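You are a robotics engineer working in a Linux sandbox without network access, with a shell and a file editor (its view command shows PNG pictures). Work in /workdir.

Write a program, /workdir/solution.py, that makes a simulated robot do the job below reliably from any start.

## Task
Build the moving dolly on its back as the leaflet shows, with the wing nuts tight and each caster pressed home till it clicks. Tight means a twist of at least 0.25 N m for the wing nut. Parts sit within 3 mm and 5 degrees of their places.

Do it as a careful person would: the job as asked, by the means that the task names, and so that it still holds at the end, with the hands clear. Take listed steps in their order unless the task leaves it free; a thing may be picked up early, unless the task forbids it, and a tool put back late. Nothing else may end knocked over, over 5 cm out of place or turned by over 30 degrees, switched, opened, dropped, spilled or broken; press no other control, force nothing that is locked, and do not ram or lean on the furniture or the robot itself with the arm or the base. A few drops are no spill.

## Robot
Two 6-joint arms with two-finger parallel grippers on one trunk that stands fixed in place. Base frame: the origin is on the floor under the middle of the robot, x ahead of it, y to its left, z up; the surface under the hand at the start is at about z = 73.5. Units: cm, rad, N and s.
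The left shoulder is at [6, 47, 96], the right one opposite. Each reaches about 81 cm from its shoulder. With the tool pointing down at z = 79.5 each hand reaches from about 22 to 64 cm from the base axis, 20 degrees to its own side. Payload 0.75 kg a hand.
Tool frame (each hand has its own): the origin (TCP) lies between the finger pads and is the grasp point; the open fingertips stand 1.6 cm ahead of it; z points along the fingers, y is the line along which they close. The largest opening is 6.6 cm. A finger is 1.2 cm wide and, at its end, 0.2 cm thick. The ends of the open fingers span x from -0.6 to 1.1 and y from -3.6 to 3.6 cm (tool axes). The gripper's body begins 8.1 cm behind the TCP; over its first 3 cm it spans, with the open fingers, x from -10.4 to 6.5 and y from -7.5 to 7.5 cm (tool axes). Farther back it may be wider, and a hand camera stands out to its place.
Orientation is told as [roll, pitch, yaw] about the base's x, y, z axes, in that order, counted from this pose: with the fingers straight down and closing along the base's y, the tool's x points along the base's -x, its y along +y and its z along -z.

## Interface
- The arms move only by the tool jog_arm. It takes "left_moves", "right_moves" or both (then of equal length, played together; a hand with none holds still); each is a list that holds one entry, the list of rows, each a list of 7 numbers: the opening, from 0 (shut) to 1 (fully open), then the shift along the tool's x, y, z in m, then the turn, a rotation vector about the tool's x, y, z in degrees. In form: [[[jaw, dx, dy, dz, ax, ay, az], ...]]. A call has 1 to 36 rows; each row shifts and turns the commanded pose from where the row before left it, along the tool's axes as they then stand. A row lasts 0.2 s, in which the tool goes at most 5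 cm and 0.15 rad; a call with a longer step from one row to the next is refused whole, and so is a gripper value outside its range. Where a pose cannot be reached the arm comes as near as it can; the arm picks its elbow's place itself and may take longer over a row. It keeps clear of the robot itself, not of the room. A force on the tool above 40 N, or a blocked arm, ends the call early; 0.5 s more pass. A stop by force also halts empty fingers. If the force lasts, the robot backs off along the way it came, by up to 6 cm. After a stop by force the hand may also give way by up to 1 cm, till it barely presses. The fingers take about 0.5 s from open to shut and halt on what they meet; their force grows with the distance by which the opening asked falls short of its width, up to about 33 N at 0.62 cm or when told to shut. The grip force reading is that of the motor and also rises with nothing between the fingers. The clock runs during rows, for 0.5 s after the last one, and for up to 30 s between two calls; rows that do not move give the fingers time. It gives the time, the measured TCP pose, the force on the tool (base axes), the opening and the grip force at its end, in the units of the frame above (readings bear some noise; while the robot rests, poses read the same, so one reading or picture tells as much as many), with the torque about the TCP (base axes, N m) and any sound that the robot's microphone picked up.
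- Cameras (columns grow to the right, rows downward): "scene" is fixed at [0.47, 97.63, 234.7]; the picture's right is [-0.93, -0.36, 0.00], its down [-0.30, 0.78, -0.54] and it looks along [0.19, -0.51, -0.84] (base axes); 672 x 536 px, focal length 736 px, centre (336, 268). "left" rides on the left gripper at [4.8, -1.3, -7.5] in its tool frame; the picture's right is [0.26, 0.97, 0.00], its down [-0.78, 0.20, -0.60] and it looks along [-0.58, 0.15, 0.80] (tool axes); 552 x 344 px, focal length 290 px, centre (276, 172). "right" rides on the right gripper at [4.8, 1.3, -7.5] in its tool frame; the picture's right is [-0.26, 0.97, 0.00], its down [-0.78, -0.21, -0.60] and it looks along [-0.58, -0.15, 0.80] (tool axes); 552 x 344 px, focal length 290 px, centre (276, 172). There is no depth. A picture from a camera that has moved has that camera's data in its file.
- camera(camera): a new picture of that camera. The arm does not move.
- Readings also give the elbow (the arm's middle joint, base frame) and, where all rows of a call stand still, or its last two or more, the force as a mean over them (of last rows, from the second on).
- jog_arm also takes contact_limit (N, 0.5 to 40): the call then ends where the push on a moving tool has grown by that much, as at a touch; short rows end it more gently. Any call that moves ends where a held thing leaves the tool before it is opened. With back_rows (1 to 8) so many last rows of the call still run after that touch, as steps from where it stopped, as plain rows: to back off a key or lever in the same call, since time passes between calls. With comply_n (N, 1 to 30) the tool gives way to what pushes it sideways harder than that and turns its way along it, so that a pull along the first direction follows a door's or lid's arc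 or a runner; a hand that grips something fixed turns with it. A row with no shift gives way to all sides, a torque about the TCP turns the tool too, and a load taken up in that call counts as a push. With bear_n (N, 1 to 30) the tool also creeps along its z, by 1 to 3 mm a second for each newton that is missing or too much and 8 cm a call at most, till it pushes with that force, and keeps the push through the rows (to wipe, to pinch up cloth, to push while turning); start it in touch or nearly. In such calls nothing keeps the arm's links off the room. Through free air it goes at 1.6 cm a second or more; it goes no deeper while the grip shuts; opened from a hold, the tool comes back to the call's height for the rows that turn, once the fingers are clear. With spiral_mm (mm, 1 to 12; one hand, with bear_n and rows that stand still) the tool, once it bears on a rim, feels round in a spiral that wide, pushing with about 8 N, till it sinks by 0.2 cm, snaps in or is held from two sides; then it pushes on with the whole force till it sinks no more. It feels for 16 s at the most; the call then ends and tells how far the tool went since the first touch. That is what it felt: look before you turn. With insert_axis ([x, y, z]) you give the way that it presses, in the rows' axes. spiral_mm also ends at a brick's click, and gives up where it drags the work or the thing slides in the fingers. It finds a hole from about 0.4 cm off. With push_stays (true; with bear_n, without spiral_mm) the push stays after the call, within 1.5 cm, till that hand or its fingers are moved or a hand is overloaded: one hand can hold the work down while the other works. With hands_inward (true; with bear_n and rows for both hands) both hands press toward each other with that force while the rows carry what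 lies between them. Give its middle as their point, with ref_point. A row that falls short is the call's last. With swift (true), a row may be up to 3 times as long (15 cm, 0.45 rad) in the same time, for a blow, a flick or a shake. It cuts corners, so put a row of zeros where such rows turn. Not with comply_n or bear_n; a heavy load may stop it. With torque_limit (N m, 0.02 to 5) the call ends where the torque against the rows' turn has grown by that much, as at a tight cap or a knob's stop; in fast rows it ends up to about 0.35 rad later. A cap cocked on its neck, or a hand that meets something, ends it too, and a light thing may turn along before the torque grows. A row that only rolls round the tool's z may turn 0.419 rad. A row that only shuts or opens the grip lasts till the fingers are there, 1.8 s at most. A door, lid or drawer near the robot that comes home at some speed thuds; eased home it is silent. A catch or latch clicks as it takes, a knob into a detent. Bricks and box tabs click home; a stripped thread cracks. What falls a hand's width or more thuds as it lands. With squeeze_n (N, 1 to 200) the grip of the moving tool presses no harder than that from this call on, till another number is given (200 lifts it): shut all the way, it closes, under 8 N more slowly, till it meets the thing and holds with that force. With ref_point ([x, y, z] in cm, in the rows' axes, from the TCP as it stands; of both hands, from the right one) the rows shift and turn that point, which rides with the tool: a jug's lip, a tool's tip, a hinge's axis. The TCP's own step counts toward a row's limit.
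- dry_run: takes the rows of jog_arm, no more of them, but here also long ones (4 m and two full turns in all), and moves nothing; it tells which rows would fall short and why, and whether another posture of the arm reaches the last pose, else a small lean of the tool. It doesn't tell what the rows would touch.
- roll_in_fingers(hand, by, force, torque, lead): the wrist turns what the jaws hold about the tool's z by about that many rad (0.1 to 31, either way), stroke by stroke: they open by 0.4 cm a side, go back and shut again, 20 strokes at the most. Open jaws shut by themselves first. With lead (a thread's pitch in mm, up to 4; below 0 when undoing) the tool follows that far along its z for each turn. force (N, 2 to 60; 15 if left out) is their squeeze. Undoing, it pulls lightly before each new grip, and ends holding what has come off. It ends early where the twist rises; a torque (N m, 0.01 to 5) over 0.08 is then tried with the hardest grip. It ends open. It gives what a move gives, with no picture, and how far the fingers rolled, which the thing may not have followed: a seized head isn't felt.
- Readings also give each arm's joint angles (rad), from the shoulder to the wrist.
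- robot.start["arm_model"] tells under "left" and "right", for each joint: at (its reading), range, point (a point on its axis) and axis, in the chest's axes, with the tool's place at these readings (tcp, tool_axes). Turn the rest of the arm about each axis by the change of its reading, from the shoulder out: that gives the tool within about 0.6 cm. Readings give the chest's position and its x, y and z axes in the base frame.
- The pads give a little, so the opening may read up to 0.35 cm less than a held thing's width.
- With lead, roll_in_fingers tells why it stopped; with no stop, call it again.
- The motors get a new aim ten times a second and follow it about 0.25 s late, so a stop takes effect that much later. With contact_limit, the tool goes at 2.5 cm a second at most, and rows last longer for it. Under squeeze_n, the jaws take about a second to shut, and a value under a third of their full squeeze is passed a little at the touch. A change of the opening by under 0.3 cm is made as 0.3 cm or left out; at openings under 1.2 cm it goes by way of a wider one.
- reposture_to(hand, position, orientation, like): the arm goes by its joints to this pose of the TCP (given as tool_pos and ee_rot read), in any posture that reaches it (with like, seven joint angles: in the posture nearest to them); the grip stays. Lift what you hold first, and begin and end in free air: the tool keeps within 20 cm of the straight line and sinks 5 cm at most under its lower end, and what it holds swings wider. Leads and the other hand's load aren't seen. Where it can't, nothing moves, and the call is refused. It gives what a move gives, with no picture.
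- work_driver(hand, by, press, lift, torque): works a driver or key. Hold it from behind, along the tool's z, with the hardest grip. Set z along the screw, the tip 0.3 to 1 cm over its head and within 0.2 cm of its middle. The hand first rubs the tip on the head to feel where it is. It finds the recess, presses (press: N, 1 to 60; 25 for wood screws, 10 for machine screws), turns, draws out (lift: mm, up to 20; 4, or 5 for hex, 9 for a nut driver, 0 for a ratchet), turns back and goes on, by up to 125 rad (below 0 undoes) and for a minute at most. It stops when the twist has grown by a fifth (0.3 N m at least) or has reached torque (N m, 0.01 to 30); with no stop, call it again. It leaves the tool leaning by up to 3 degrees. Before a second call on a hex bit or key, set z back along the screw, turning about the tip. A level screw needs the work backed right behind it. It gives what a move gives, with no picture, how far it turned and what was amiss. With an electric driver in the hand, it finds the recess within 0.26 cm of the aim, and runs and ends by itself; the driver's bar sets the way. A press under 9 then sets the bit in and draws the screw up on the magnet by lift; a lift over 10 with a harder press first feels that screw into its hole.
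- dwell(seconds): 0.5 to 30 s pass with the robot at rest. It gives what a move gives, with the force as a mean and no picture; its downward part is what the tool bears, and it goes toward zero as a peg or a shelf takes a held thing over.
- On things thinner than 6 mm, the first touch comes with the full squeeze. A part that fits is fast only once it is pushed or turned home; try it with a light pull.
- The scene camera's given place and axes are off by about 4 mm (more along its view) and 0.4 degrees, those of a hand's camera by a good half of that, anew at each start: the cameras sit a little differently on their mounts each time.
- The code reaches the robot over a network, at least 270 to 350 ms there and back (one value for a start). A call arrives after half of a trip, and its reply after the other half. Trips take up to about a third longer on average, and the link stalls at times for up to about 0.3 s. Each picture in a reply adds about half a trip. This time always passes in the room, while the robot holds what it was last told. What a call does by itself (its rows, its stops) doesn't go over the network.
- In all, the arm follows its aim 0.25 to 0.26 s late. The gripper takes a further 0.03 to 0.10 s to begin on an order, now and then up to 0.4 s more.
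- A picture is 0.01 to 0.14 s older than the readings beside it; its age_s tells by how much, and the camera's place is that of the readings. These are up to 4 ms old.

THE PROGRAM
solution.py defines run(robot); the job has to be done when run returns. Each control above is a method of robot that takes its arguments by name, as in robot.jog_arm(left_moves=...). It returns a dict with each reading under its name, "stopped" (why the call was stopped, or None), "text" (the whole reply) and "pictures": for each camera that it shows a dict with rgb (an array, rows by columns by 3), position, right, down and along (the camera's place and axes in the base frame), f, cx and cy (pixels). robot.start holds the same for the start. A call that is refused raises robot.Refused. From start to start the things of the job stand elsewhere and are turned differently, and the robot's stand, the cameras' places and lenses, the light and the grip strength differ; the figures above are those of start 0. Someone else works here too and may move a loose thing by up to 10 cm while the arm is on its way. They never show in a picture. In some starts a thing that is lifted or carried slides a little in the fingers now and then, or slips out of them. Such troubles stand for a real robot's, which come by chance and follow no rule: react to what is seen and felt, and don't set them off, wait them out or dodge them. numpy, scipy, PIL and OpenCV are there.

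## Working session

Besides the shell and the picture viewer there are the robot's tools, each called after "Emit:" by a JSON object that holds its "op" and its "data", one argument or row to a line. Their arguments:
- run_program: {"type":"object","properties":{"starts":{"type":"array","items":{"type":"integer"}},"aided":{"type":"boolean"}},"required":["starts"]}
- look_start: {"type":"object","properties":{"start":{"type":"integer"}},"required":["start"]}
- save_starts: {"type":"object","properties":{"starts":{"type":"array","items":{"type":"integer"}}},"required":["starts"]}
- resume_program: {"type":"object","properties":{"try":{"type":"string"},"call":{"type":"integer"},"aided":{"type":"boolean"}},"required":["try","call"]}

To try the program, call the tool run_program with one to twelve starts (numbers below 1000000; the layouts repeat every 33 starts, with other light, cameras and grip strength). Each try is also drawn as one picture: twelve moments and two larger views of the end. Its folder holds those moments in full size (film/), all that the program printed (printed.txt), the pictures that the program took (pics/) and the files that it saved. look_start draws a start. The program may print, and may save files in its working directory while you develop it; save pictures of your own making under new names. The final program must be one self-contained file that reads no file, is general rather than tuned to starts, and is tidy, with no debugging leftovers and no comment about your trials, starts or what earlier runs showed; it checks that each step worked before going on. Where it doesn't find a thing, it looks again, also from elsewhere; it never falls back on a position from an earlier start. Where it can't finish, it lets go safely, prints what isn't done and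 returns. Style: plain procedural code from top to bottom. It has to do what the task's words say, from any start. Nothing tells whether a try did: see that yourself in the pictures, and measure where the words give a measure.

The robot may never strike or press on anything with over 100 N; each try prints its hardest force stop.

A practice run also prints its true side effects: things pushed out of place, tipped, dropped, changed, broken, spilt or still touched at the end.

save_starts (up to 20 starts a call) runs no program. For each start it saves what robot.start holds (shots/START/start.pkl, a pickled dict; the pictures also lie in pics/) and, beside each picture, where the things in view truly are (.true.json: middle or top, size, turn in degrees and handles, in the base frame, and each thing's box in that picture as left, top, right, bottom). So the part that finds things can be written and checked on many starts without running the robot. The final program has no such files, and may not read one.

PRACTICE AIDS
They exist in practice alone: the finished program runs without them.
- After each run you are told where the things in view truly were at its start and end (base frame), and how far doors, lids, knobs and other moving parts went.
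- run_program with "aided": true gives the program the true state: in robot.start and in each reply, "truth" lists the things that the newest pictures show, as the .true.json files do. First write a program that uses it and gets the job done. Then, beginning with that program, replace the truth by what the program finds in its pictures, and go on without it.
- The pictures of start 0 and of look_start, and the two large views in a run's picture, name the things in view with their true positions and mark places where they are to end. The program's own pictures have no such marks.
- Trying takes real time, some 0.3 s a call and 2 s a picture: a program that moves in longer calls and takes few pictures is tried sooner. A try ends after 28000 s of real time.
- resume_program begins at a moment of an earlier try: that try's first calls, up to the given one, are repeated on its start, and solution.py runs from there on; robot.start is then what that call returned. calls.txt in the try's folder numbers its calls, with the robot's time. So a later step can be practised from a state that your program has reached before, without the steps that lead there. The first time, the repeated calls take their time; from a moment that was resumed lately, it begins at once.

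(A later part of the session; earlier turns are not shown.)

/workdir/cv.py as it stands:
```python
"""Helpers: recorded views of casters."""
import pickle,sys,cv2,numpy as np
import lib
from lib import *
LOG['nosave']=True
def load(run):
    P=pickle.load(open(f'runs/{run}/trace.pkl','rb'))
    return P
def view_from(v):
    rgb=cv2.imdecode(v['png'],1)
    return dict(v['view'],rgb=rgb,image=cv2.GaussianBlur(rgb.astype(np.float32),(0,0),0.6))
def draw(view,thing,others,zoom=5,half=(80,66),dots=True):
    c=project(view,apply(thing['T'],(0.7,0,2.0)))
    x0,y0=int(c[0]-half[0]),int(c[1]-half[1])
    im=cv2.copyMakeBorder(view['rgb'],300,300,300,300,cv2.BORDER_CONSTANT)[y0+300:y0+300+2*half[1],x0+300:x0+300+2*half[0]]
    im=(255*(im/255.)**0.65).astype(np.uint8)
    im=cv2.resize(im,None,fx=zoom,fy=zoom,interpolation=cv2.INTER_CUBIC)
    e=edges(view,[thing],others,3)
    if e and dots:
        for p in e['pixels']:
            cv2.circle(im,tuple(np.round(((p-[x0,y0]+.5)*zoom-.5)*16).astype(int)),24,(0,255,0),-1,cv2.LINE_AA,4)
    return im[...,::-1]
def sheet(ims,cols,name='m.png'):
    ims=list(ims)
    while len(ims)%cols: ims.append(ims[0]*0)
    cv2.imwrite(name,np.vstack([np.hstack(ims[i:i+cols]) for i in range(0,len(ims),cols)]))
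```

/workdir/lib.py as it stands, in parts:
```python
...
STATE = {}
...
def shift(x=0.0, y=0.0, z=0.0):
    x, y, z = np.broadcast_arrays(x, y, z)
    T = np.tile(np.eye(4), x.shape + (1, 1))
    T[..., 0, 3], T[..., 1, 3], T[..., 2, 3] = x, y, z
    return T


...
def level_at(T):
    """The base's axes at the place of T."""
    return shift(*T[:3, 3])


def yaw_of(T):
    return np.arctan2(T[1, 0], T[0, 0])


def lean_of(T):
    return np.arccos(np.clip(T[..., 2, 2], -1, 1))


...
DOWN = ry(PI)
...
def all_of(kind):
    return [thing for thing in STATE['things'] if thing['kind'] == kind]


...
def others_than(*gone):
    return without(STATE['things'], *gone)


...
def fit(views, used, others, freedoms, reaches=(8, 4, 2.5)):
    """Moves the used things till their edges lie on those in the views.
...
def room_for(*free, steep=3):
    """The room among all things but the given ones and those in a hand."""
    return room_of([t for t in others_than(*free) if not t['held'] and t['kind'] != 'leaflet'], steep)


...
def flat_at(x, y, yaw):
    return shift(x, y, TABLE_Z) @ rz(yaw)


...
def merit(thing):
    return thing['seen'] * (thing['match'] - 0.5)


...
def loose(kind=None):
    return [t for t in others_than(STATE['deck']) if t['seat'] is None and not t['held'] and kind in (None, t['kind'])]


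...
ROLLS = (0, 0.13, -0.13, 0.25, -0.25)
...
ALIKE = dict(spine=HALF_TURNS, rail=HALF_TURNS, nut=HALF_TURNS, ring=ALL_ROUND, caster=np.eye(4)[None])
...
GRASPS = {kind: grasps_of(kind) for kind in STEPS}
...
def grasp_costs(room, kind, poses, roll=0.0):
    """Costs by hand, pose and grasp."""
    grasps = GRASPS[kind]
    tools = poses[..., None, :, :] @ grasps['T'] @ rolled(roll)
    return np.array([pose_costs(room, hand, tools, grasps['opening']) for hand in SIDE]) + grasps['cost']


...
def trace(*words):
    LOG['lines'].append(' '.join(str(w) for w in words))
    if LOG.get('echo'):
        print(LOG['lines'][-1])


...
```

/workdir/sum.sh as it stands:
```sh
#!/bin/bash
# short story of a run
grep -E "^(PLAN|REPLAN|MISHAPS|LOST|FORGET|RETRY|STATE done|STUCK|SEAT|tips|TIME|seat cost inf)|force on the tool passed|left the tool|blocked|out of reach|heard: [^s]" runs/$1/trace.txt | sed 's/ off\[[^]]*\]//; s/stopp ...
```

```bash
cd /workdir; n=$(grep -n "^RETRY" runs/032_start49/trace.txt | head -1 | cut -d: -f1); sed -n "$((n-24)),$((n+95))p" runs/032_start49/trace.txt | grep -vE "^refit (ring|caster|stand|leaflet)|^travel" | cut -c1-170
```

```text
   l1072 [40.93 28.41 82.28] off[-0.04 0.02 -0.00] w1.52/33 F[1 -1 2] Mz0.04 [0.9 1.0] 
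view 150 grip nut 0.81/61
slid 17 [0.0, -0.0, -0.0, 0.0, 0.0, 0.0]
view 151 assembly deck 1.00/8 spine 0.00/0 rail 0.97/60 rail 0.00/0
deck moved [0.017, -0.004, 0.033, -0.0, -0.001, -0.001]
   l1074 [40.98 28.35 81.57] off[0.08 0.09 0.07] w1.52/33 F[2 -1 3] Mz0.04 [1.0 1.2] 
nudged [0.04 0.11 0.05]
   l1074 [40.91 28.32 81.23] off[-0.04 0.07 0.00] w1.52/33 F[-1 1 2] Mz0.03 [0.8 0.2] 
nudged [-0.03  0.09  0.  ]
   l1076 [40.94 28.24 81.16] off[0.02 -0.01 0.05] w1.52/33 F[2 -0 2] Mz0.01 [0.8 1.0] 
nudged [-0.    0.    0.03]
   l1077 [40.92 28.18 80.78] off[0.01 -0.01 0.10] w1.52/34 F[-0 1 10] Mz-0.03 [1.5 1.5] 
nudged [-0.02 -0.05  0.1 ]
lower [-0.05, 0.029, 0.6, -0.0, -0.006, 0.009] 6.6
   l1081 [40.36 28.95 80.62] off[-0.21 0.42 0.18] w1.52/33 F[-11 9 18] Mz0.00 [2.2 1.1] 
started [0.931, 0.413, 0.445, 0.026, -0.031, 2.565] 15.6
   l1082 [40.44 28.96 80.64] off[0.03 -0.01 -0.00] w1.52/33 F[1 2 3] Mz0.03 [1.1 1.1] 
   l1083 [40.37 28.93 80.93] off[-0.01 -0.02 0.00] w1.52/33 F[0 -1 -5] Mz-0.04 [-1.0 -1.1] 
pull 0.29 [-1.04 -1.06]
   l1084 [40.41 28.89 81.09] off[-0.01 -0.06 0.00] w1.52/33 F[2 -1 -6] Mz-0.06 [-1.1 -0.7] 
pull 0.45 [-1.06 -0.73]
   l1086 [40.30 28.94 81.30] off[-0.01 -0.03 0.00] w1.52/33 F[0 1 -5] Mz-0.02 [-1.0 -1.1] 
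pull 0.66 [-1.02 -1.13]
   l1087 [40.32 28.91 81.31] off[0.00 0.00 0.00] w1.52/33 F[0 0 -2] Mz-0.03 [-0.2 -0.4] 
RETRY
   l1088 [40.32 28.90 81.32] off[0.00 0.00 0.00] w1.52/33 F[0 -1 -2] Mz-0.01 [-0.1 -0.1] 
   l1089 [40.25 28.84 82.74] off[-0.02 -0.02 -0.08] w1.52/33 F[-0 -1 -5] Mz-0.02 [-1.0 -1.1] 
seat cost 0.8
   l1097 [40.94 28.20 84.01] off[0.00 -0.00 0.00] w1.52/33 F[-0 1 -4] Mz-0.02 [-0.7 -1.1] 
view 152 grip nut 0.77/65
slid 17 [0.17, -0.01, 0.22, -0.01, -0.35, -0.04]
view 153 assembly deck 1.00/8 spine 0.00/0 rail 0.96/76 rail 0.00/0
deck moved [-0.014, 0.006, 0.042, -0.0, -0.001, 0.001]
   l1100 [40.89 28.88 82.26] off[0.14 0.02 0.05] w1.52/32 F[6 -2 -3] Mz-0.08 [-0.9 1.1] 
view 154 grip nut 0.81/71
slid 17 [0.01, -0.0, -0.0, 0.0, -0.0, 0.0]
view 155 assembly deck 1.00/10 spine 0.63/3 rail 0.97/30 rail 0.00/0
deck moved [0.057, -0.03, 0.055, 0.0, -0.0, -0.002]
   l1102 [40.81 28.72 81.38] off[0.05 -0.09 0.05] w1.52/33 F[1 -1 3] Mz-0.10 [1.0 1.0] 
nudged [ 0.09 -0.09 -0.13]
   l1103 [40.71 28.76 81.31] off[0.02 -0.04 0.10] w1.52/33 F[1 -1 4] Mz-0.10 [1.1 1.2] 
nudged [-0.02 -0.06  0.11]
   l1104 [40.75 28.88 81.13] off[0.02 -0.01 0.06] w1.52/33 F[2 1 2] Mz-0.09 [0.8 1.0] 
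nudged [0.02 0.05 0.02]
   l1106 [40.72 28.91 80.65] off[0.01 0.09 0.01] w1.43/33 F[-2 4 11] Mz-0.12 [1.5 1.2] 
nudged [-0.01  0.09 -0.  ]
lower [0.088, -0.01, 0.496, -0.02, 0.014, 0.005] 7.9
   l1110 [40.45 28.23 81.05] off[-0.10 -0.45 0.44] w1.43/33 F[-7 2 18] Mz0.18 [2.0 1.4] 
started [-0.673, 0.371, 0.958, 0.938, 0.093, 2.376] 15.3
   l1110 [40.44 28.22 81.09] off[-0.01 -0.00 -0.00] w1.43/33 F[1 0 6] Mz-0.04 [1.1 1.2] 
   l1112 [40.43 28.20 81.12] off[0.08 0.03 -0.14] w1.43/34 F[8 -4 -10] Mz0.04 [-1.4 0.1] 
pull 0.03 [-1.41  0.06]
   l1113 [40.42 28.21 81.15] off[0.11 0.03 -0.28] w1.43/33 F[8 -4 -13] Mz0.08 [-1.5 -0.5] 
pull 0.05 [-1.55 -0.52]
   l1114 [40.34 28.27 81.23] off[0.04 0.03 -0.37] w1.40/33 F[6 -3 -13] Mz0.12 [-1.5 -1.0] 
pull 0.14 [-1.54 -1.02]
   l1116 [40.26 28.26 81.35] off[0.02 0.00 -0.41] w1.33/33 F[6 -3 -14] Mz0.13 [-1.6 -1.2] 
pull 0.26 [-1.58 -1.15]
   l1118 [40.29 28.36 82.07] off[-0.02 0.01 -0.02] w0.00/26 F[-0 0 -0] Mz0.02 [0.3 0.1] stopped in row 3 (left hand): the held thing left the tool
pull 0.98 [0.32 0.05]
   l1119 [40.26 28.44 82.06] off[-0.01 0.06 -0.02] w0.00/26 F[2 -1 -1] Mz0.01 [-0.1 0.6] 
LOST nut
   l1120 [40.26 28.45 82.06] off[-0.00 -0.00 0.00] w0.99/0 F[-0 -0 -2] Mz0.09 [-0.1 -0.3] 
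   l1122 [39.84 30.18 86.20] off[0.05 0.01 -0.02] w0.99/0 F[3 -2 -3] Mz0.08 [-0.8 0.4] 
MISHAPS 1
   l1124 [38.09 38.80 91.22] off[0.01 -0.03 0.01] w6.60/0 F[6 -1 -2] Mz0.04 [-1.0 1.0] 
view 156 take_in 
tumbled
rejected nut [42.81 23.54 76.27] score 1.21 match 0.72 seen 49 doubt 0.23 lean 69
   l1129 [33.05 34.76 99.60] off[0.01 0.02 0.00] w6.60/0 F[0 -0 -4] Mz0.01 [-0.8 -1.1] 
view 157 take_in 
   l1132 [31.18 41.32 96.34] off[0.10 -0.04 -0.02] w6.60/0 F[0 -1 2] Mz0.01 [1.0 1.1] 
view 158 take_in 
   l1135 [42.92 29.44 97.36] off[0.07 0.19 -0.00] w6.60/0 F[-7 3 -2] Mz-0.02 [1.0 -1.1] 
view 159 take_in 
found nut [40.88 28.29 78.79] score 0.82 match 0.94 seen 106 doubt 0.04 lean 0
PLAN nut [40.88 28.29 78.79] left cost 1.0 width 1.6 roll 0.00 lean 0 own 0 None
   l1144 [40.72 28.07 85.41] off[-0.08 -0.19 0.07] w6.60/0 F[1 -1 2] Mz0.01 [0.9 1.0] 
refit nut [40.91 28.24 78.7 ] by 0.11 share 1.00 match 0.90 seen 98 doubt 0.03 lean 0
view 160 take_in 
view 161 refit nut 0.90/98
moved [ 0.02  0.   -0.06 -0.   -0.    0.  ]
   l1146 [40.76 28.16 83.44] off[-0.07 -0.23 0.16] w3.01/0 F[1 -1 2] Mz0.02 [0.8 1.0] 
view 162 refit nut 0.91/94
moved [ 0.03  0.   -0.02  0.   -0.    0.  ]
   l1148 [40.86 28.30 82.01] off[-0.03 -0.06 0.00] w3.01/0 F[1 -0 3] Mz0.01 [1.0 1.1] 
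nudged [-0.05 -0.03 -0.04]
   l1150 [40.97 28.37 80.70] off[0.08 -0.04 0.10] w3.01/0 F[-0 -1 2] Mz0.03 [0.8 0.5] 
nudged [ 0.06  0.04 -0.04]
   l1151 [40.93 28.38 80.65] off[0.00 0.00 0.00] w1.52/33 F[-0 1 6] Mz0.03 [1.3 1.2] 
   l1152 [40.93 28.39 80.68] off[0.00 0.00 0.00] w1.52/33 F[-2 -1 1] Mz0.01 [0.8 0.3] 
   l1153 [40.92 28.40 80.71] off[0.00 -0.00 -0.16] w1.52/33 F[3 -2 -13] Mz0.01 [-1.6 -1.5] 
pull 0.03 [-1.59 -1.47]
   l1154 [40.89 28.39 80.70] off[-0.02 -0.04 0.00] w1.52/34 F[4 -3 1] Mz0.01 [0.1 1.2] 
   l1155 [40.92 28.42 80.71] off[0.02 0.04 0.00] w2.60/0 F[1 -1 -3] Mz-0.02 [-0.5 -0.3] 
   l1157 [41.12 28.60 85.18] off[0.02 0.11 -0.10] w2.60/0 F[0 -0 -5] Mz0.02 [-1.0 -1.1] 
   l1160 [43.67 20.03 93.42] off[-0.08 0.03 -0.03] w6.60/0 F[2 -1 -4] Mz-0.12 [-1.0 -1.0] 
view 163 assembly deck 0.65/49 spine 1.00/85 rail 0.91/193 rail 0.00/0
deck moved [-0.037, -0.109, -0.046, 0.001, -0.001, -0.003]
MISHAPS 2
   l1162 [39.04 25.25 89.87] off[0.15 -0.02 0.06] w6.60/0 F[0 0 1] Mz0.08 [0.9 0.9] 
view 164 take_in 
found nut [40.85 28.22 78.66] score 0.94 match 0.95 seen 93 doubt 0.04 lean 0
PLAN nut [40.85 28.22 78.66] left cost 2.0 width 1.6 roll 0.00 lean 0 own 0 None
   l1170 [40.94 27.99 85.31] off[0.19 -0.11 0.18] w6.60/0 F[2 -1 3] Mz0.05 [1.0 1.1] 
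refit nut [40.81 28.25 78.62] by 0.06 share 1.00 match 0.92 seen 105 doubt 0.03 lean 0
view 165 take_in 
view 166 refit nut 0.92/104
moved [-0.01 -0.   -0.02 -0.    0.   -0.  ]
```

```bash
cd /workdir; n=$(grep -n "^LOST ring" runs/032_start62/trace.txt | head -1 | cut -d: -f1); sed -n "$((n-8)),\$p" runs/032_start62/trace.txt | grep -E "^(PLAN|MISH|FORGET|found|rejected ring|view .* (refit|grip)|refit ring|LOST|STATE)|left the tool" | cut -c1-150 | head -90
```

```text
view 209 grip ring 0.90/56
   r1394 [31.33 -9.91 84.20] off[-0.90 -9.68 4.20] w3.19/0 F[-1 -2 -0] Mz-0.02 [0.7 -0.1] stopped in row 15 (right hand): the held thing left the tool
LOST ring
refit ring [ 64.59 -23.39  74.19] by 0.14 share 0.60 match 1.00 seen 36 doubt 0.12 lean 0
rejected ring [ 30.66 -12.85  80.21] score 0.98 match 0.97 seen 39 doubt 0.19 lean 0
refit ring [ 64.54 -23.47  74.19] by 0.09 share 1.00 match 0.93 seen 64 doubt 0.13 lean 0
refit ring [ 64.47 -23.54  74.17] by 0.10 share 1.00 match 0.97 seen 62 doubt 0.09 lean 0
found ring [ 25.67 -14.05  74.21] score 0.64 match 0.77 seen 13 doubt 0.15 lean 0
PLAN ring [ 25.67 -14.05  74.21] right cost 6.2 width 5.6 roll 0.00 lean 0 own 0 (array([32.71,  0.05, 75.99]), np.float64(0.0))
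refit ring [ 26.18 -14.18  74.21] by 0.53 share 1.00 match 0.03 seen 65 doubt 0.17 lean 0
FORGET ring [ 25.67 -14.05  74.2 ]
rejected ring [ 30.79 -12.66  80.25] score 1.08 match 0.86 seen 38 doubt 0.06 lean 0
MISHAPS 1
found ring [ 31.59 -10.3   77.8 ] score 0.50 match 0.87 seen 20 doubt 0.24 lean 99
PLAN ring [ 31.59 -10.3   77.8 ] right cost 11.2 width 5.6 roll 0.00 lean 32 own 99 (array([48.12, -3.4 , 77.22]), np.float64(32.0))
refit ring [ 31.52 -11.21  77.76] by 0.91 share 0.75 match 0.11 seen 21 doubt 0.14 lean 99
FORGET ring [ 31.59 -10.3   77.8 ]
rejected ring [ 37.82 -18.16  74.2 ] score 0.62 match 0.27 seen 15 doubt 0.24 lean 0
rejected ring [ 31.51 -16.19  76.31] score 0.45 match 0.62 seen 19 doubt 0.21 lean 91
MISHAPS 2
found ring [ 28.34 -10.84  77.35] score 0.68 match 0.87 seen 25 doubt 0.24 lean 94
PLAN ring [ 28.34 -10.84  77.35] right cost 14.4 width 5.6 roll 0.00 lean 52 own 94 (array([32.71,  0.05, 75.99]), np.float64(0.0))
refit ring [ 28.43 -10.88  77.34] by 0.10 share 0.49 match 0.38 seen 22 doubt 0.19 lean 93
rejected ring [34.77 -7.37 75.97] score 0.50 match 0.00 seen 0 doubt inf lean 0
view 238 refit ring 0.40/22
MISHAPS 3
rejected ring [ 30.72 -12.8   80.21] score 0.83 match 0.98 seen 29 doubt 0.19 lean 0
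rejected ring [ 30.62 -12.87  80.23] score 0.95 match 0.99 seen 40 doubt 0.19 lean 0
refit ring [ 64.33 -23.5   74.19] by 0.15 share 1.00 match 0.85 seen 62 doubt 0.16 lean 0
refit ring [ 64.58 -23.43  74.19] by 0.27 share 0.98 match 1.00 seen 55 doubt 0.14 lean 0
refit ring [ 64.26 -23.67  74.18] by 0.40 share 0.68 match 0.93 seen 41 doubt 0.15 lean 0
refit ring [ 64.49 -23.55  74.2 ] by 0.26 share 0.44 match 0.99 seen 38 doubt 0.11 lean 0
refit ring [ 64.5  -23.51  74.17] by 0.06 share 1.00 match 0.98 seen 65 doubt 0.10 lean 0
PLAN ring [ 64.5  -23.51  74.17] right cost 8.5 width 5.6 roll 0.00 lean 20 own 0 (array([32.71,  0.05, 75.99]), np.float64(0.0))
refit ring [ 64.42 -23.43  74.18] by 0.12 share 1.00 match 0.87 seen 58 doubt 0.05 lean 0
view 267 refit ring 0.85/58
view 268 refit ring 0.84/56
view 269 grip ring 0.87/48
view 270 grip ring 0.66/48
view 271 refit ring 0.79/58
MISHAPS 3
refit ring [32.92  0.05 75.99] by 0.08 share 0.95 match 0.97 seen 64 doubt 0.06 lean 0
refit ring [32.92  0.01 75.99] by 0.04 share 0.76 match 0.99 seen 47 doubt 0.08 lean 0
refit ring [32.89  0.03 76.  ] by 0.03 share 0.73 match 0.97 seen 49 doubt 0.08 lean 0
rejected ring [ 30.55 -12.66  80.1 ] score 0.61 match 0.84 seen 42 doubt 0.10 lean 2
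rejected ring [26.4  -9.22 76.06] score 0.80 match 0.63 seen 22 doubt 0.26 lean 66
refit ring [32.99 -0.13 75.99] by 0.19 share 1.00 match 0.99 seen 63 doubt 0.14 lean 0
refit ring [32.96 -0.13 76.  ] by 0.03 share 0.56 match 0.99 seen 26 doubt 0.05 lean 0
refit ring [32.93 -0.21 76.04] by 0.09 share 1.00 match 0.98 seen 66 doubt 0.06 lean 0
rejected ring [ 30.68 -12.93  80.22] score 1.05 match 0.92 seen 41 doubt 0.14 lean 0
refit ring [32.99 -0.08 75.98] by 0.14 share 1.00 match 0.99 seen 60 doubt 0.09 lean 0
refit ring [32.96 -0.08 75.99] by 0.03 share 0.88 match 0.99 seen 58 doubt 0.05 lean 0
refit ring [32.92  0.06 75.98] by 0.14 share 1.00 match 0.99 seen 67 doubt 0.08 lean 0
PLAN ring [32.92  0.06 75.98] left cost 0.5 width 5.6 roll 0.00 lean 0 own 0 None
refit ring [32.91 -0.15 76.15] by 0.25 share 1.00 match 0.95 seen 65 doubt 0.07 lean 0
view 300 refit ring 0.97/65
view 301 refit ring 0.96/67
view 302 grip ring 0.88/57
view 303 grip ring 0.85/56
view 305 grip ring 0.76/57
view 307 grip ring 0.88/44
STATE ring10 in call 850
STATE done10 call 854
found ring [30.98 -9.52 77.83] score 0.74 match 0.82 seen 21 doubt 0.26 lean 69
PLAN ring [30.98 -9.52 77.83] left cost 3.9 width 5.6 roll 0.00 lean 52 own 69 None
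refit ring [31.36 -9.24 77.78] by 0.47 share 0.94 match 0.07 seen 55 doubt 0.14 lean 69
FORGET ring [30.98 -9.52 77.83]
FORGET caster [ 26.51 -40.17  75.08]
rejected ring [ 25.77 -38.46  75.6 ] score 1.14 match 0.54 seen 41 doubt 0.30 lean 38
rejected ring [ 30.58 -12.79  80.35] score 1.06 match 0.80 seen 38 doubt 0.16 lean 0
MISHAPS 1
found ring [31.03 -9.85 77.67] score 0.74 match 0.77 seen 22 doubt 0.28 lean 95
PLAN ring [31.03 -9.85 77.67] right cost 11.4 width 5.6 roll 0.00 lean 30 own 95 (array([ 35.  , -20.  ,  75.44]), np.float64(32.0))
refit ring [ 30.96 -10.83  77.63] by 0.98 share 0.83 match 0.24 seen 34 doubt 0.09 lean 95
FORGET ring [31.03 -9.85 77.67]
rejected ring [ 39.09 -16.1   74.2 ] score 0.64 match 0.00 seen 0 doubt inf lean 0
rejected ring [ 31.82 -16.83  76.14] score 0.56 match 0.64 seen 19 doubt 0.17 lean 83
MISHAPS 2
rejected ring [ 30.71 -12.82  80.28] score 0.95 match 0.99 seen 44 doubt 0.14 lean 0
found caster [ 26.55 -40.2   75.41] score 1.03 match 0.76 seen 173 doubt 0.08 lean 98
MISHAPS 5
rejected ring [ 30.7  -12.76  80.26] score 0.68 match 0.96 seen 42 doubt 0.14 lean 0
rejected ring [ 30.67 -12.74  80.27] score 0.89 match 0.97 seen 40 doubt 0.16 lean 0
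rejected ring [ 30.68 -12.61  80.29] score 0.63 match 0.98 seen 20 doubt 0.23 lean 0
found ring [31.4  -5.9  76.07] score 0.48 match 0.85 seen 16 doubt 0.26 lean 0
PLAN ring [31.4  -5.9  76.07] left cost 1.7 width 5.6 roll 0.00 lean 0 own 0 None
refit ring [31.54 -5.56 76.01] by 0.37 share 1.00 match 0.02 seen 67 doubt 0.13 lean 0
FORGET ring [31.4 -5.9 76. ]
MISHAPS 6
rejected ring [ 30.72 -12.59  80.03] score 0.59 match 0.89 seen 42 doubt 0.14 lean 1
```

```bash
cd /workdir; cat > t_far.py <<'E'
from cv import *
P=load('032_start46')
STATE.update(pickle.loads(P['states']['done6']))
nut=loose('nut')[0]
print(nut['T'].round(2)); print('leaflet',[ (l['T'][:3,3].round(1),np.degrees(yaw_of(l['T'])).round()) for l in all_of('leaflet')])
for t in loose(): print(t['kind'],t['T'][:3,3].round(1))
nut['T']=flat_at(70.5,-25.9,np.radians(170))
g=GRASPS['nut']
for name,room,leaf in (('as is',room_for(nut),True),('no leaflet',room_for(nut),False)):
    things=STATE['things']
    if not leaf: STATE['things']=[t for t in things if t['kind']!='leaflet']
    for roll in ROLLS:
        c=grasp_costs(room,'nut',nut['T']@ALIKE['nut'],roll)[1]
        print(name,roll,c.min().round(1),np.isfinite(c).sum())
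    STATE['things']=things
v=[v for v in P['views'] if v['n'] in (144,145,146,147)]
sheet([view_from(x)['rgb'][...,::-1] for x in v],2)
E
python3 t_far.py
```

```text
[[ -0.98  -0.18   0.03  70.25]
 [  0.18  -0.93   0.32 -26.61]
 [ -0.03   0.32   0.95  74.1 ]
 [  0.     0.     0.     1.  ]]
leaflet [(array([61.4, -7.4, 73.5]), np.float64(4.0))]
leaflet [61.4 -7.4 73.5]
stand [ 43.4 -41.4  73.5]
ring [ 54.8 -27.2  74.2]
ring [ 46.1 -30.8  74.2]
ring [ 38.1 -30.5  74.2]
caster [ 57.5 -49.6  75.5]
ring [ 22.8 -26.1  74.2]
caster [ 38.1 -43.5  76.3]
caster [ 25.2 -45.1  75.4]
nut [ 70.2 -26.6  74.1]
caster [ 43.7 -47.2  75.4]
as is 0 inf 0
as is 0.13 inf 0
as is -0.13 inf 0
as is 0.25 inf 0
as is -0.25 inf 0
no leaflet 0 2.8 10
no leaflet 0.13 3.7 8
no leaflet -0.13 3.5 10
no leaflet 0.25 5.7 7
no leaflet -0.25 7.0 4
```

View /workdir/m.png

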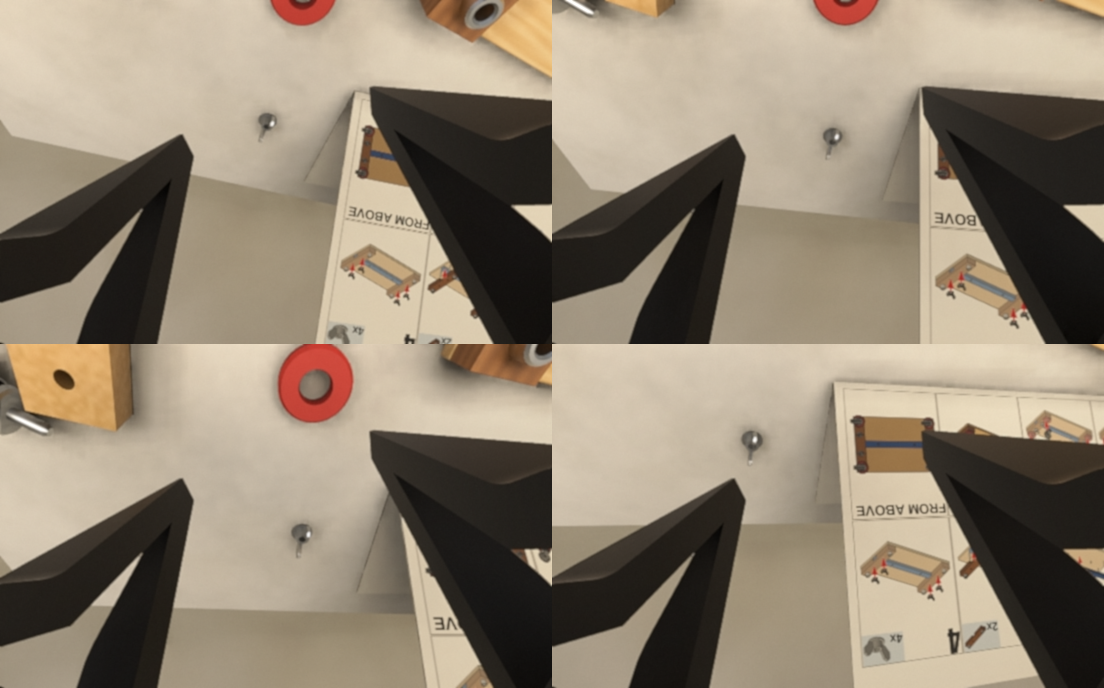

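```bash
cd /workdir; grep -h "leaflet" runs/032_start46/trace.txt | head -12 | cut -c1-140; cat > t_leaf.py <<'E'
from cv import *
import glob
for run in sorted(glob.glob('runs/03[0-2]_start*')):
    run=run[5:]; P=load(run)
    if not P['states']: continue
    STATE.update(pickle.loads(P['states']['surveyed']))
    if not all_of('leaflet'): print(run,'none'); continue
    L=all_of('leaflet')[0]; n0=[int(l.split()[1]) for l in open(f'runs/{run}/trace.txt').read().split('STATE surveyed')[0].split('\n') if l.startswith('view ')][-1]
    views=[view_from(v) for v in P['views'] if v['n']<=n0 and v['tag']=='take_in']
    res=[]
    for s in np.arange(-15,15.1,2.5):
        t=dict(L,T=L['T']@shift(0,s))
        d=fit(views,[t],others_than(L),[([t],level_at(t['T']),[1,1.5,0.1,0.01,0.01,0.03])],(24,8,4))
        res.append((merit(t),s,t['match'],t['seen'],t['T']))
    b=max(res,key=lambda r:r[0]); z=res[6]
    print(run,'deck',STATE['deck']['T'][:2,3].round(1),'believed',L['T'][:2,3].round(1),'%.0f'%np.degrees(yaw_of(L['T'])),'m %.2f/%.0f'%z[2:4],'best',b[4][:2,3].round(1),'%.0f'%np.degrees(yaw_of(b[4])),'m %.2f/%.0f'%b[2:4],len(views),flush=True)
E
python3 t_leaf.py
```

```text
found leaflet [61.36 -7.45 73.49] score 0.90 match 0.63 seen 70 doubt 0.46 lean 0
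refit leaflet [62.97 -8.31 73.59] by 1.82 share 0.31 match 0.96 seen 31 doubt 0.45 lean 0
refit leaflet [62.45 -8.11 73.52] by 1.28 share 0.25 match 0.91 seen 23 doubt 0.31 lean 0
refit leaflet [62.21 -7.67 73.52] by 0.88 share 0.28 match 0.60 seen 19 doubt 0.50 lean 0
refit leaflet [62.35 -8.44 73.55] by 1.41 share 0.23 match 0.94 seen 17 doubt 0.45 lean 0
refit leaflet [62.78 -8.16 73.54] by 1.59 share 0.54 match 0.45 seen 42 doubt 0.35 lean 0
refit leaflet [62.95 -7.93 73.55] by 1.66 share 0.36 match 0.58 seen 33 doubt 0.42 lean 0
refit leaflet [62.45 -7.   73.55] by 1.18 share 0.36 match 0.43 seen 27 doubt 0.42 lean 0
refit leaflet [62.3  -7.79 73.5 ] by 1.00 share 0.52 match 0.60 seen 40 doubt 0.30 lean 0
refit leaflet [62.02 -7.36 73.52] by 0.66 share 0.21 match 0.23 seen 12 doubt 1.16 lean 0
refit leaflet [63.14 -8.04 73.54] by 1.88 share 0.45 match 0.39 seen 32 doubt 0.56 lean 0
refit leaflet [62.36 -7.69 73.52] by 1.03 share 0.44 match 0.40 seen 32 doubt 0.23 lean 0
030_start43 deck [42.7  2.5] believed [64.   4.6] -7 m 0.88/237 best [63.6  4.1] -8 m 0.89/237 21
030_start51 deck [44.8  6.5] believed [63.5  3.7] 1 m 0.85/224 best [63.5  3.6] 0 m 0.85/224 21
030_start53 deck [42.4  0.5] believed [62.2  2.5] 9 m 0.93/358 best [62.   2.6] 9 m 0.93/358 20
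030_start58 deck [40.9  4.8] believed [64.2  9.7] 7 m 0.91/280 best [64.2  9.7] 8 m 0.91/280 20
031_start106 deck [39.7  0.8] believed [58.7  7. ] 6 m 0.81/338 best [58.8  7.1] 6 m 0.82/338 21
031_start34 deck [41.1  2.3] believed [63.   5.2] 3 m 0.86/250 best [63.2  5.3] 3 m 0.88/249 21
031_start35 deck [43.   0.1] believed [63.1  1. ] 2 m 0.83/299 best [63.   0.9] 2 m 0.85/300 22
031_start37 deck [41.3 10.2] believed [60.3 19.7] -0 m 0.77/294 best [60.5 19.7] 0 m 0.78/294 21
031_start38 deck [44.5  2.2] believed [64.4 13.3] -6 m 0.73/193 best [64.5 14. ] -6 m 0.75/187 23
031_start39 deck [43.4 10.4] believed [64.2 11.8] -8 m 0.79/297 best [64.2 11.7] -8 m 0.82/297 22
031_start61 deck [43.1 15.5] believed [62.5 14.3] 3 m 0.82/382 best [62.4 14.2] 3 m 0.82/382 22
031_start98 deck [48.5  7.9] believed [65.6  6.4] -3 m 0.85/278 best [66.   6.4] -4 m 0.85/278 24
032_start41 deck [42.3 -1.4] believed [59.6  8.3] -6 m 0.82/321 best [59.1  8.9] -6 m 0.83/321 22
032_start42 deck [42.4  5.9] believed [63.1  8.8] -5 m 0.86/393 best [63.2  8.5] -6 m 0.88/393 23
032_start46 deck [42.6  2.3] believed [61.4 -7.4] 4 m 0.49/399 best [61.7  3.1] 3 m 0.83/412 22
032_start47 none
032_start49 deck [44.  11.4] believed [60.6 14.1] -1 m 0.82/376 best [60.7 14. ] -1 m 0.83/376 23
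032_start54 deck [43.8  6.3] believed [65.8  3.5] 5 m 0.73/348 best [65.6  3.8] 5 m 0.73/348 24
032_start55 deck [49.7  0.9] believed [68. -0.] -2 m 0.84/319 best [68.2  0.2] -2 m 0.84/319 21
032_start56 deck [48.6 -0.4] believed [68.   0.2] 6 m 0.88/357 best [68.   0.4] 5 m 0.88/357 21
032_start59 none
032_start60 deck [43.4 -0.1] believed [62.4  3.4] -6 m 0.87/287 best [62.2  2.6] -6 m 0.88/287 22
032_start62 deck [41.   3.9] believed [61.1  4.2] 4 m 0.74/280 best [61.4  4.4] 4 m 0.75/279 23
```

```bash
cd /workdir; cat > t_ng.py <<'E'
from cv import *
import glob
rows=[]
for run in sorted(glob.glob('runs/03[0-2]_start*')):
    P=load(run[5:])
    for tag,s in (P['states'] or {}).items():
        if tag.startswith('nut') and tag.endswith(' in'):
            S=pickle.loads(s); t=[t for t in S['things'] if t['held']]
            if t: g=t[0]['grip']; rows.append((lean_of(g@DOWN),g[0,3],g[1,3],g[2,3],int(run[-3:].strip('t'))))
r=np.array(rows); print(len(r)); print(np.percentile(r[:,:4],[0,5,50,95,100],axis=0).round(3)); print(r[np.argsort(-r[:,0])[:5]].round(2))
E
python3 t_ng.py; for s in 41 42 47 54 55 56 59 60; do echo "== $s"; ./sum.sh 032_start$s | grep -vE "^(PLAN|done|TIME)" | cut -c1-120 | tr '\n' ';'; echo; done; grep -h "^started" runs/03[0-2]_start*/trace.txt | tr -d '[],' | awk '{printf "%.2f ", sqrt($2*$2+$3*$3)}'
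```

```text
90
[[ 0.   -0.13 -0.07  1.94]
 [ 0.   -0.08 -0.03  2.  ]
 [ 0.01  0.06  0.    2.13]
 [ 0.04  0.23  0.03  2.39]
 [ 0.23  0.55  0.11  2.51]]
[[ 0.23  0.14 -0.07  2.45 54.  ]
 [ 0.06  0.35  0.05  2.06 35.  ]
 [ 0.06  0.04 -0.02  2.14 41.  ]
 [ 0.05  0.37 -0.01  2.02 47.  ]
 [ 0.05 -0.08  0.03  2.11 49.  ]]
== 41
 l1082 [38.04 15.00 81.07] w1.40/33 F[-2 1 1] Mz0.00 [1.0 0.4] the force on the tool passed its limit at 40 N ;FORGET caster [ 47.07 -16.45 82.41];MISHAPS 1;MISHAPS 1;
== 42
 l233 [23.29 1.35 79.17] w4.39/0 F[1 -2 3] Mz-0.01 [1.0 1.1] left hand out of reach, approached as far as the arm can: r;FORGET ring [ 41.81 -29.54 74.2 ];MISHAPS 1;MISHAPS 1;RETRY;seat cost inf;MISHAPS 1;
== 47
FORGET ring [ 24.34 -23.8 74.87];RETRY; r396 [39.56 -6.90 79.91] w4.58/32 F[-4 -4 -2] Mz-0.03 [0.5 -0.8] the force on the tool passed its limit at 40 N ; r398 [39.51 -6.83 80.28] w4.55/34 F[0 1 -3] Mz-0.04 [0.2 0.4] the force on the tool passed its limit at 40 N ;FORGET nut [ 51.82 -18.74 73.51];MISHAPS 1;RETRY;FORGET nut [ 59.63 -33.26 73.51];MISHAPS 1;MISHAPS 1;LOST nut;MISHAPS 1;MISHAPS 1;MISHAPS 2; r1770 [30.91 -17.64 80.38] w0.00/24 F[-0 1 1] Mz-0.04 [0.9 0.8] the held thing left the tool;LOST caster;MISHAPS 1;LOST caster;MISHAPS 1; r1880 [41.00 -42.18 80.55] w0.00/25 F[-3 0 0] Mz-0.05 [0.9 -0.2] the held thing left the tool;LOST caster;MISHAPS 2;REPLAN;MISHAPS 3;MISHAPS 3;
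== 54
FORGET rail [34.86 35.79 73.51];MISHAPS 1;RETRY;REPLAN;MISHAPS 1; r1738 [25.57 -40.25 92.06] w0.00/26 F[1 -0 2] Mz-0.03 [0.8 1.1] the held thing left the tool;LOST caster; l1812 [36.68 2.41 82.19] w0.00/26 F[-1 0 0] Mz0.13 [0.7 0.6] the held thing left the tool;LOST caster;MISHAPS 1;STUCK caster [ 59.11 -39.96 75.47];tips right 1.298360941298096 0.0;MISHAPS 1;STUCK caster [ 58.85 -39.09 75.51];tips right 1.1264110398944909 0.0;MISHAPS 2;MISHAPS 2;
== 55
FORGET nut [ 72.1 -51.51 74.41];FORGET nut [ 39.87 -25.38 73.51];FORGET nut [ 52.59 -28.45 73.51];MISHAPS 1;FORGET nut [ 61.8 -27.61 74.23];MISHAPS 1;MISHAPS 1;
== 56
 l919 [51.19 16.66 81.08] w1.39/33 F[3 -2 0] Mz0.00 [0.2 0.5] the force on the tool passed its limit at 40 N ;REPLAN;MISHAPS 1;tips left 0.583337161625449 11.999999999999966;REPLAN;MISHAPS 1;
== 59
FORGET nut [66.46 8.14 74.84];FORGET nut [73.76 -6.99 73.51];FORGET nut [78.58 3.79 74.63];FORGET nut [62.71 1.05 75.04];FORGET nut [ 74.44 -12.03 73.51];FORGET ring [ 25.75 -29.07 74.2 ];MISHAPS 1;MISHAPS 1;
== 60
FORGET rail [48.19 43.22 73.51];MISHAPS 1;MISHAPS 1;RETRY;LOST ring;MISHAPS 1;FORGET ring [52.53 17.69 80.34];MISHAPS 2;FORGET ring [55.92 17.72 76.38];MISHAPS 3;
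0.08 0.29 0.04 0.05 0.15 0.21 0.08 0.13 0.07 0.09 0.17 0.07 0.09 0.12 0.12 0.14 0.02 0.03 0.28 0.08 0.13 0.09 0.16 0.07 0.15 0.27 0.20 0.75 0.67 0.15 0.08 0.30 0.09 0.15 0.19 0.15 0.08 0.08 0.12 0.24 0.20 0.24 0.11 0.07 0.06 0.08 0.15 0.16 0.21 0.41 0.11 0.14 0.15 0.09 0.06 0.13 0.02 0.21 0.14 0.45 0.17 0.12 0.34 0.67 0.13 0.18 0.21 0.15 0.24 0.12 0.04 1.02 0.77 0.59 0.07 0.04 0.06 0.14 0.15 0.12 0.05 0.09 0.13 0.08 0.08 0.09 0.12 0.28 0.18 0.12 0.17 0.11 0.05 0.08 0.09 0.03 0.07 0.13 
```

```bash
cd /workdir; ./sum.sh 032_start47 | tail -22; grep -n "^LOST caster" runs/032_start47/trace.txt | cut -d: -f1 | while read n; do echo "--- $n"; sed -n "$((n-7)),$((n))p" runs/032_start47/trace.txt | cut -c1-150; done; ./sum.sh 032_start54 | tail -22;  grep -n "^LOST caster" runs/032_start54/trace.txt | cut -d: -f1 | while read n; do echo "--- $n"; sed -n "$((n-7)),$((n))p" runs/032_start54/trace.txt | cut -c1-150; done
```

```text
LOST caster
MISHAPS 1
PLAN caster [ 29.58 -15.53 75.35] right cost 7.1 width 5.0 lean 46 own 98
done13 call 904
PLAN caster [ 39.62 -43.69 75.34] right cost 28.1 width 1.1 lean 16 own 96 (array([33.26, 2.52, 77.3 ]), np.float64(95.0))
LOST caster
MISHAPS 1
PLAN caster [ 40.22 -42.34 75.26] right cost 28.0 width 3.8 lean 11 own 99 (array([48.64, 1.71, 77.3 ]), np.float64(95.0))
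 r1880 [41.00 -42.18 80.55] w0.00/25 F[-3 0 0] Mz-0.05 [0.9 -0.2] the held thing left the tool
LOST caster
MISHAPS 2
PLAN caster [ 38.61 -44.26 75.43] right cost 24.7 width 3.8 lean 18 own 100 (array([31.86, 2.6 , 77.3 ]), np.float64(95.0))
REPLAN
MISHAPS 3
PLAN caster [ 38.51 -44.06 75.17] right cost 28.6 width 1.1 lean 23 own 99 (array([45.43, 5.38, 77.3 ]), np.float64(95.0))
MISHAPS 3
PLAN caster [45.33 5.42 77.29] left cost 9.9 width 5.0 roll 0.13 lean 46 own 94
done14 call 981
PLAN caster [ 31.68 -39.77 75.24] right cost 29.1 width 1.1 lean 22 own 99 (array([32.08, 2.26, 77.21]), np.float64(95.0))
PLAN caster [32.37 2.1 77.12] left cost 5.8 width 5.0 lean 46 own 98
done15 call 1033
TIME cpu 286 jog 2306 camera 186
--- 1938
moved [ 0.02  0.02 -0.02 -0.    0.    0.  ]
   r1764 [31.21 -18.71 76.50] off[-0.06 -0.03 -0.02] w6.60/0 F[-4 -2 4] Mz0.14 [1.0 -1.0] 
nudged [-0.02 -0.02 -0.05]
   r1766 [31.04 -17.78 75.73] off[-0.09 -0.05 0.08] w6.60/0 F[-4 -4 4] Mz0.08 [1.0 -1.1] 
nudged [-0.05 -0.02  0.08]
   r1768 [31.16 -17.69 75.72] off[0.07 0.03 0.02] w4.90/33 F[-2 -2 4] Mz0.13 [1.0 -0.5] 
   r1770 [30.91 -17.64 80.38] off[0.05 0.05 0.05] w0.00/24 F[-0 1 1] Mz-0.04 [0.9 0.8] stopped in row 4 (right hand): the held thing left the tool
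LOST caster
--- 2034
   r1847 [39.25 -45.34 77.54] off[-0.09 -0.20 -0.02] w2.44/0 F[-4 -1 3] Mz0.10 [1.0 -0.8] 
nudged [ 0.16 -0.24  0.07]
   r1848 [39.26 -45.09 77.50] off[0.15 -0.04 0.06] w2.44/0 F[4 -1 -1] Mz0.03 [0.0 1.1] 
nudged [0.17 0.02 0.03]
   r1850 [39.10 -44.76 76.29] off[0.02 -0.02 0.08] w2.42/0 F[2 -1 3] Mz0.11 [1.0 1.2] 
nudged [-0.02 -0.01  0.07]
   r1851 [39.05 -44.66 76.25] off[0.10 0.05 0.04] w0.00/25 F[1 0 2] Mz0.09 [0.9 1.0] 
LOST caster
--- 2065
nudged [0.07 0.01 0.11]
   r1875 [41.00 -41.84 76.15] off[0.00 0.13 0.05] w5.20/0 F[-3 -1 3] Mz0.06 [1.0 -0.6] 
nudged [0.08 0.14 0.07]
   r1876 [40.91 -42.05 76.09] off[-0.02 0.00 -0.00] w5.20/0 F[4 1 0] Mz0.07 [0.3 1.2] 
nudged [-0.01 -0.07  0.01]
   r1878 [40.89 -42.08 76.07] off[0.00 0.00 0.00] w3.70/33 F[2 0 -0] Mz0.04 [0.2 0.9] 
   r1880 [41.00 -42.18 80.55] off[-0.14 -0.06 -0.16] w0.00/25 F[-3 0 0] Mz-0.05 [0.9 -0.2] stopped in row 3 (right hand): the held thing left the tool
LOST caster
done13 call 827
PLAN caster [ 25.22 -39.92 75.45] right cost 22.2 width 1.1 lean 9 own 94 (array([35. , -2. , 77.22]), np.float64(95.0))
 r1738 [25.57 -40.25 92.06] w0.00/26 F[1 -0 2] Mz-0.03 [0.8 1.1] the held thing left the tool
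LOST caster
PLAN caster [ 35.86 -46.24 75.48] right cost 21.7 width 5.0 lean 8 own 99 (array([35. , -2. , 77.22]), np.float64(95.0))
PLAN caster [34.71 -1.6 77.09] left cost 6.4 width 5.0 lean 47 own 99
 l1812 [36.68 2.41 82.19] w0.00/26 F[-1 0 0] Mz0.13 [0.7 0.6] the held thing left the tool
LOST caster
MISHAPS 1
PLAN caster [35.13 -0.19 77.17] left cost 6.8 width 5.0 lean 46 own 98
done14 call 907
STUCK caster [ 59.11 -39.96 75.47]
tips right 1.298360941298096 0.0
MISHAPS 1
STUCK caster [ 58.85 -39.09 75.51]
tips right 1.1264110398944909 0.0
MISHAPS 2
PLAN caster [ 59.33 -37.97 75.61] right cost 25.3 width 5.0 lean 10 own 99 (array([24. , -2. , 75.47]), np.float64(95.0))
MISHAPS 2
PLAN caster [23.94 -2.16 75.24] left cost 12.1 width 5.0 lean 46 own 98
done15 call 991
TIME cpu 232 jog 2248 camera 198
--- 1754
nudged [ 0.09 -0.01 -0.16]
   r1732 [25.17 -40.69 76.35] off[0.00 -0.00 -0.00] w0.99/32 F[2 -2 3] Mz-0.04 [0.9 0.9] 
   r1734 [25.34 -40.62 80.86] off[-0.06 -0.01 -0.08] w0.99/34 F[-0 0 -7] Mz-0.08 [-1.0 -1.1] 
view 273 grip caster 0.93/43
slid 19 [-0.14, 0.07, -0.07, -0.24, 0.07, 0.02]
travel right 93.3 0.42 25
   r1738 [25.57 -40.25 92.06] off[-8.90 -36.92 11.39] w0.00/26 F[1 -0 2] Mz-0.03 [0.8 1.1] stopped in row 5 (right hand): the held thing left the tool
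LOST caster
--- 1815
nudged [-0.29  0.1  -0.2 ]
   l1807 [36.63 3.24 78.32] off[-0.09 -0.07 -0.00] w6.59/0 F[-6 3 2] Mz0.11 [0.6 -1.2] 
nudged [-0.03 -0.13 -0.03]
   l1808 [36.55 2.54 77.45] off[-0.02 0.12 -0.02] w6.59/0 F[-4 5 3] Mz-0.18 [1.0 -1.0] 
nudged [-0.02  0.12 -0.01]
   l1810 [36.58 2.51 77.45] off[-0.03 0.03 -0.01] w4.90/33 F[-5 6 5] Mz0.06 [1.1 -1.1] 
   l1812 [36.68 2.41 82.19] off[0.12 -0.08 0.10] w0.00/26 F[-1 0 0] Mz0.13 [0.7 0.6] stopped in row 4 (left hand): the held thing left the tool
LOST caster
```

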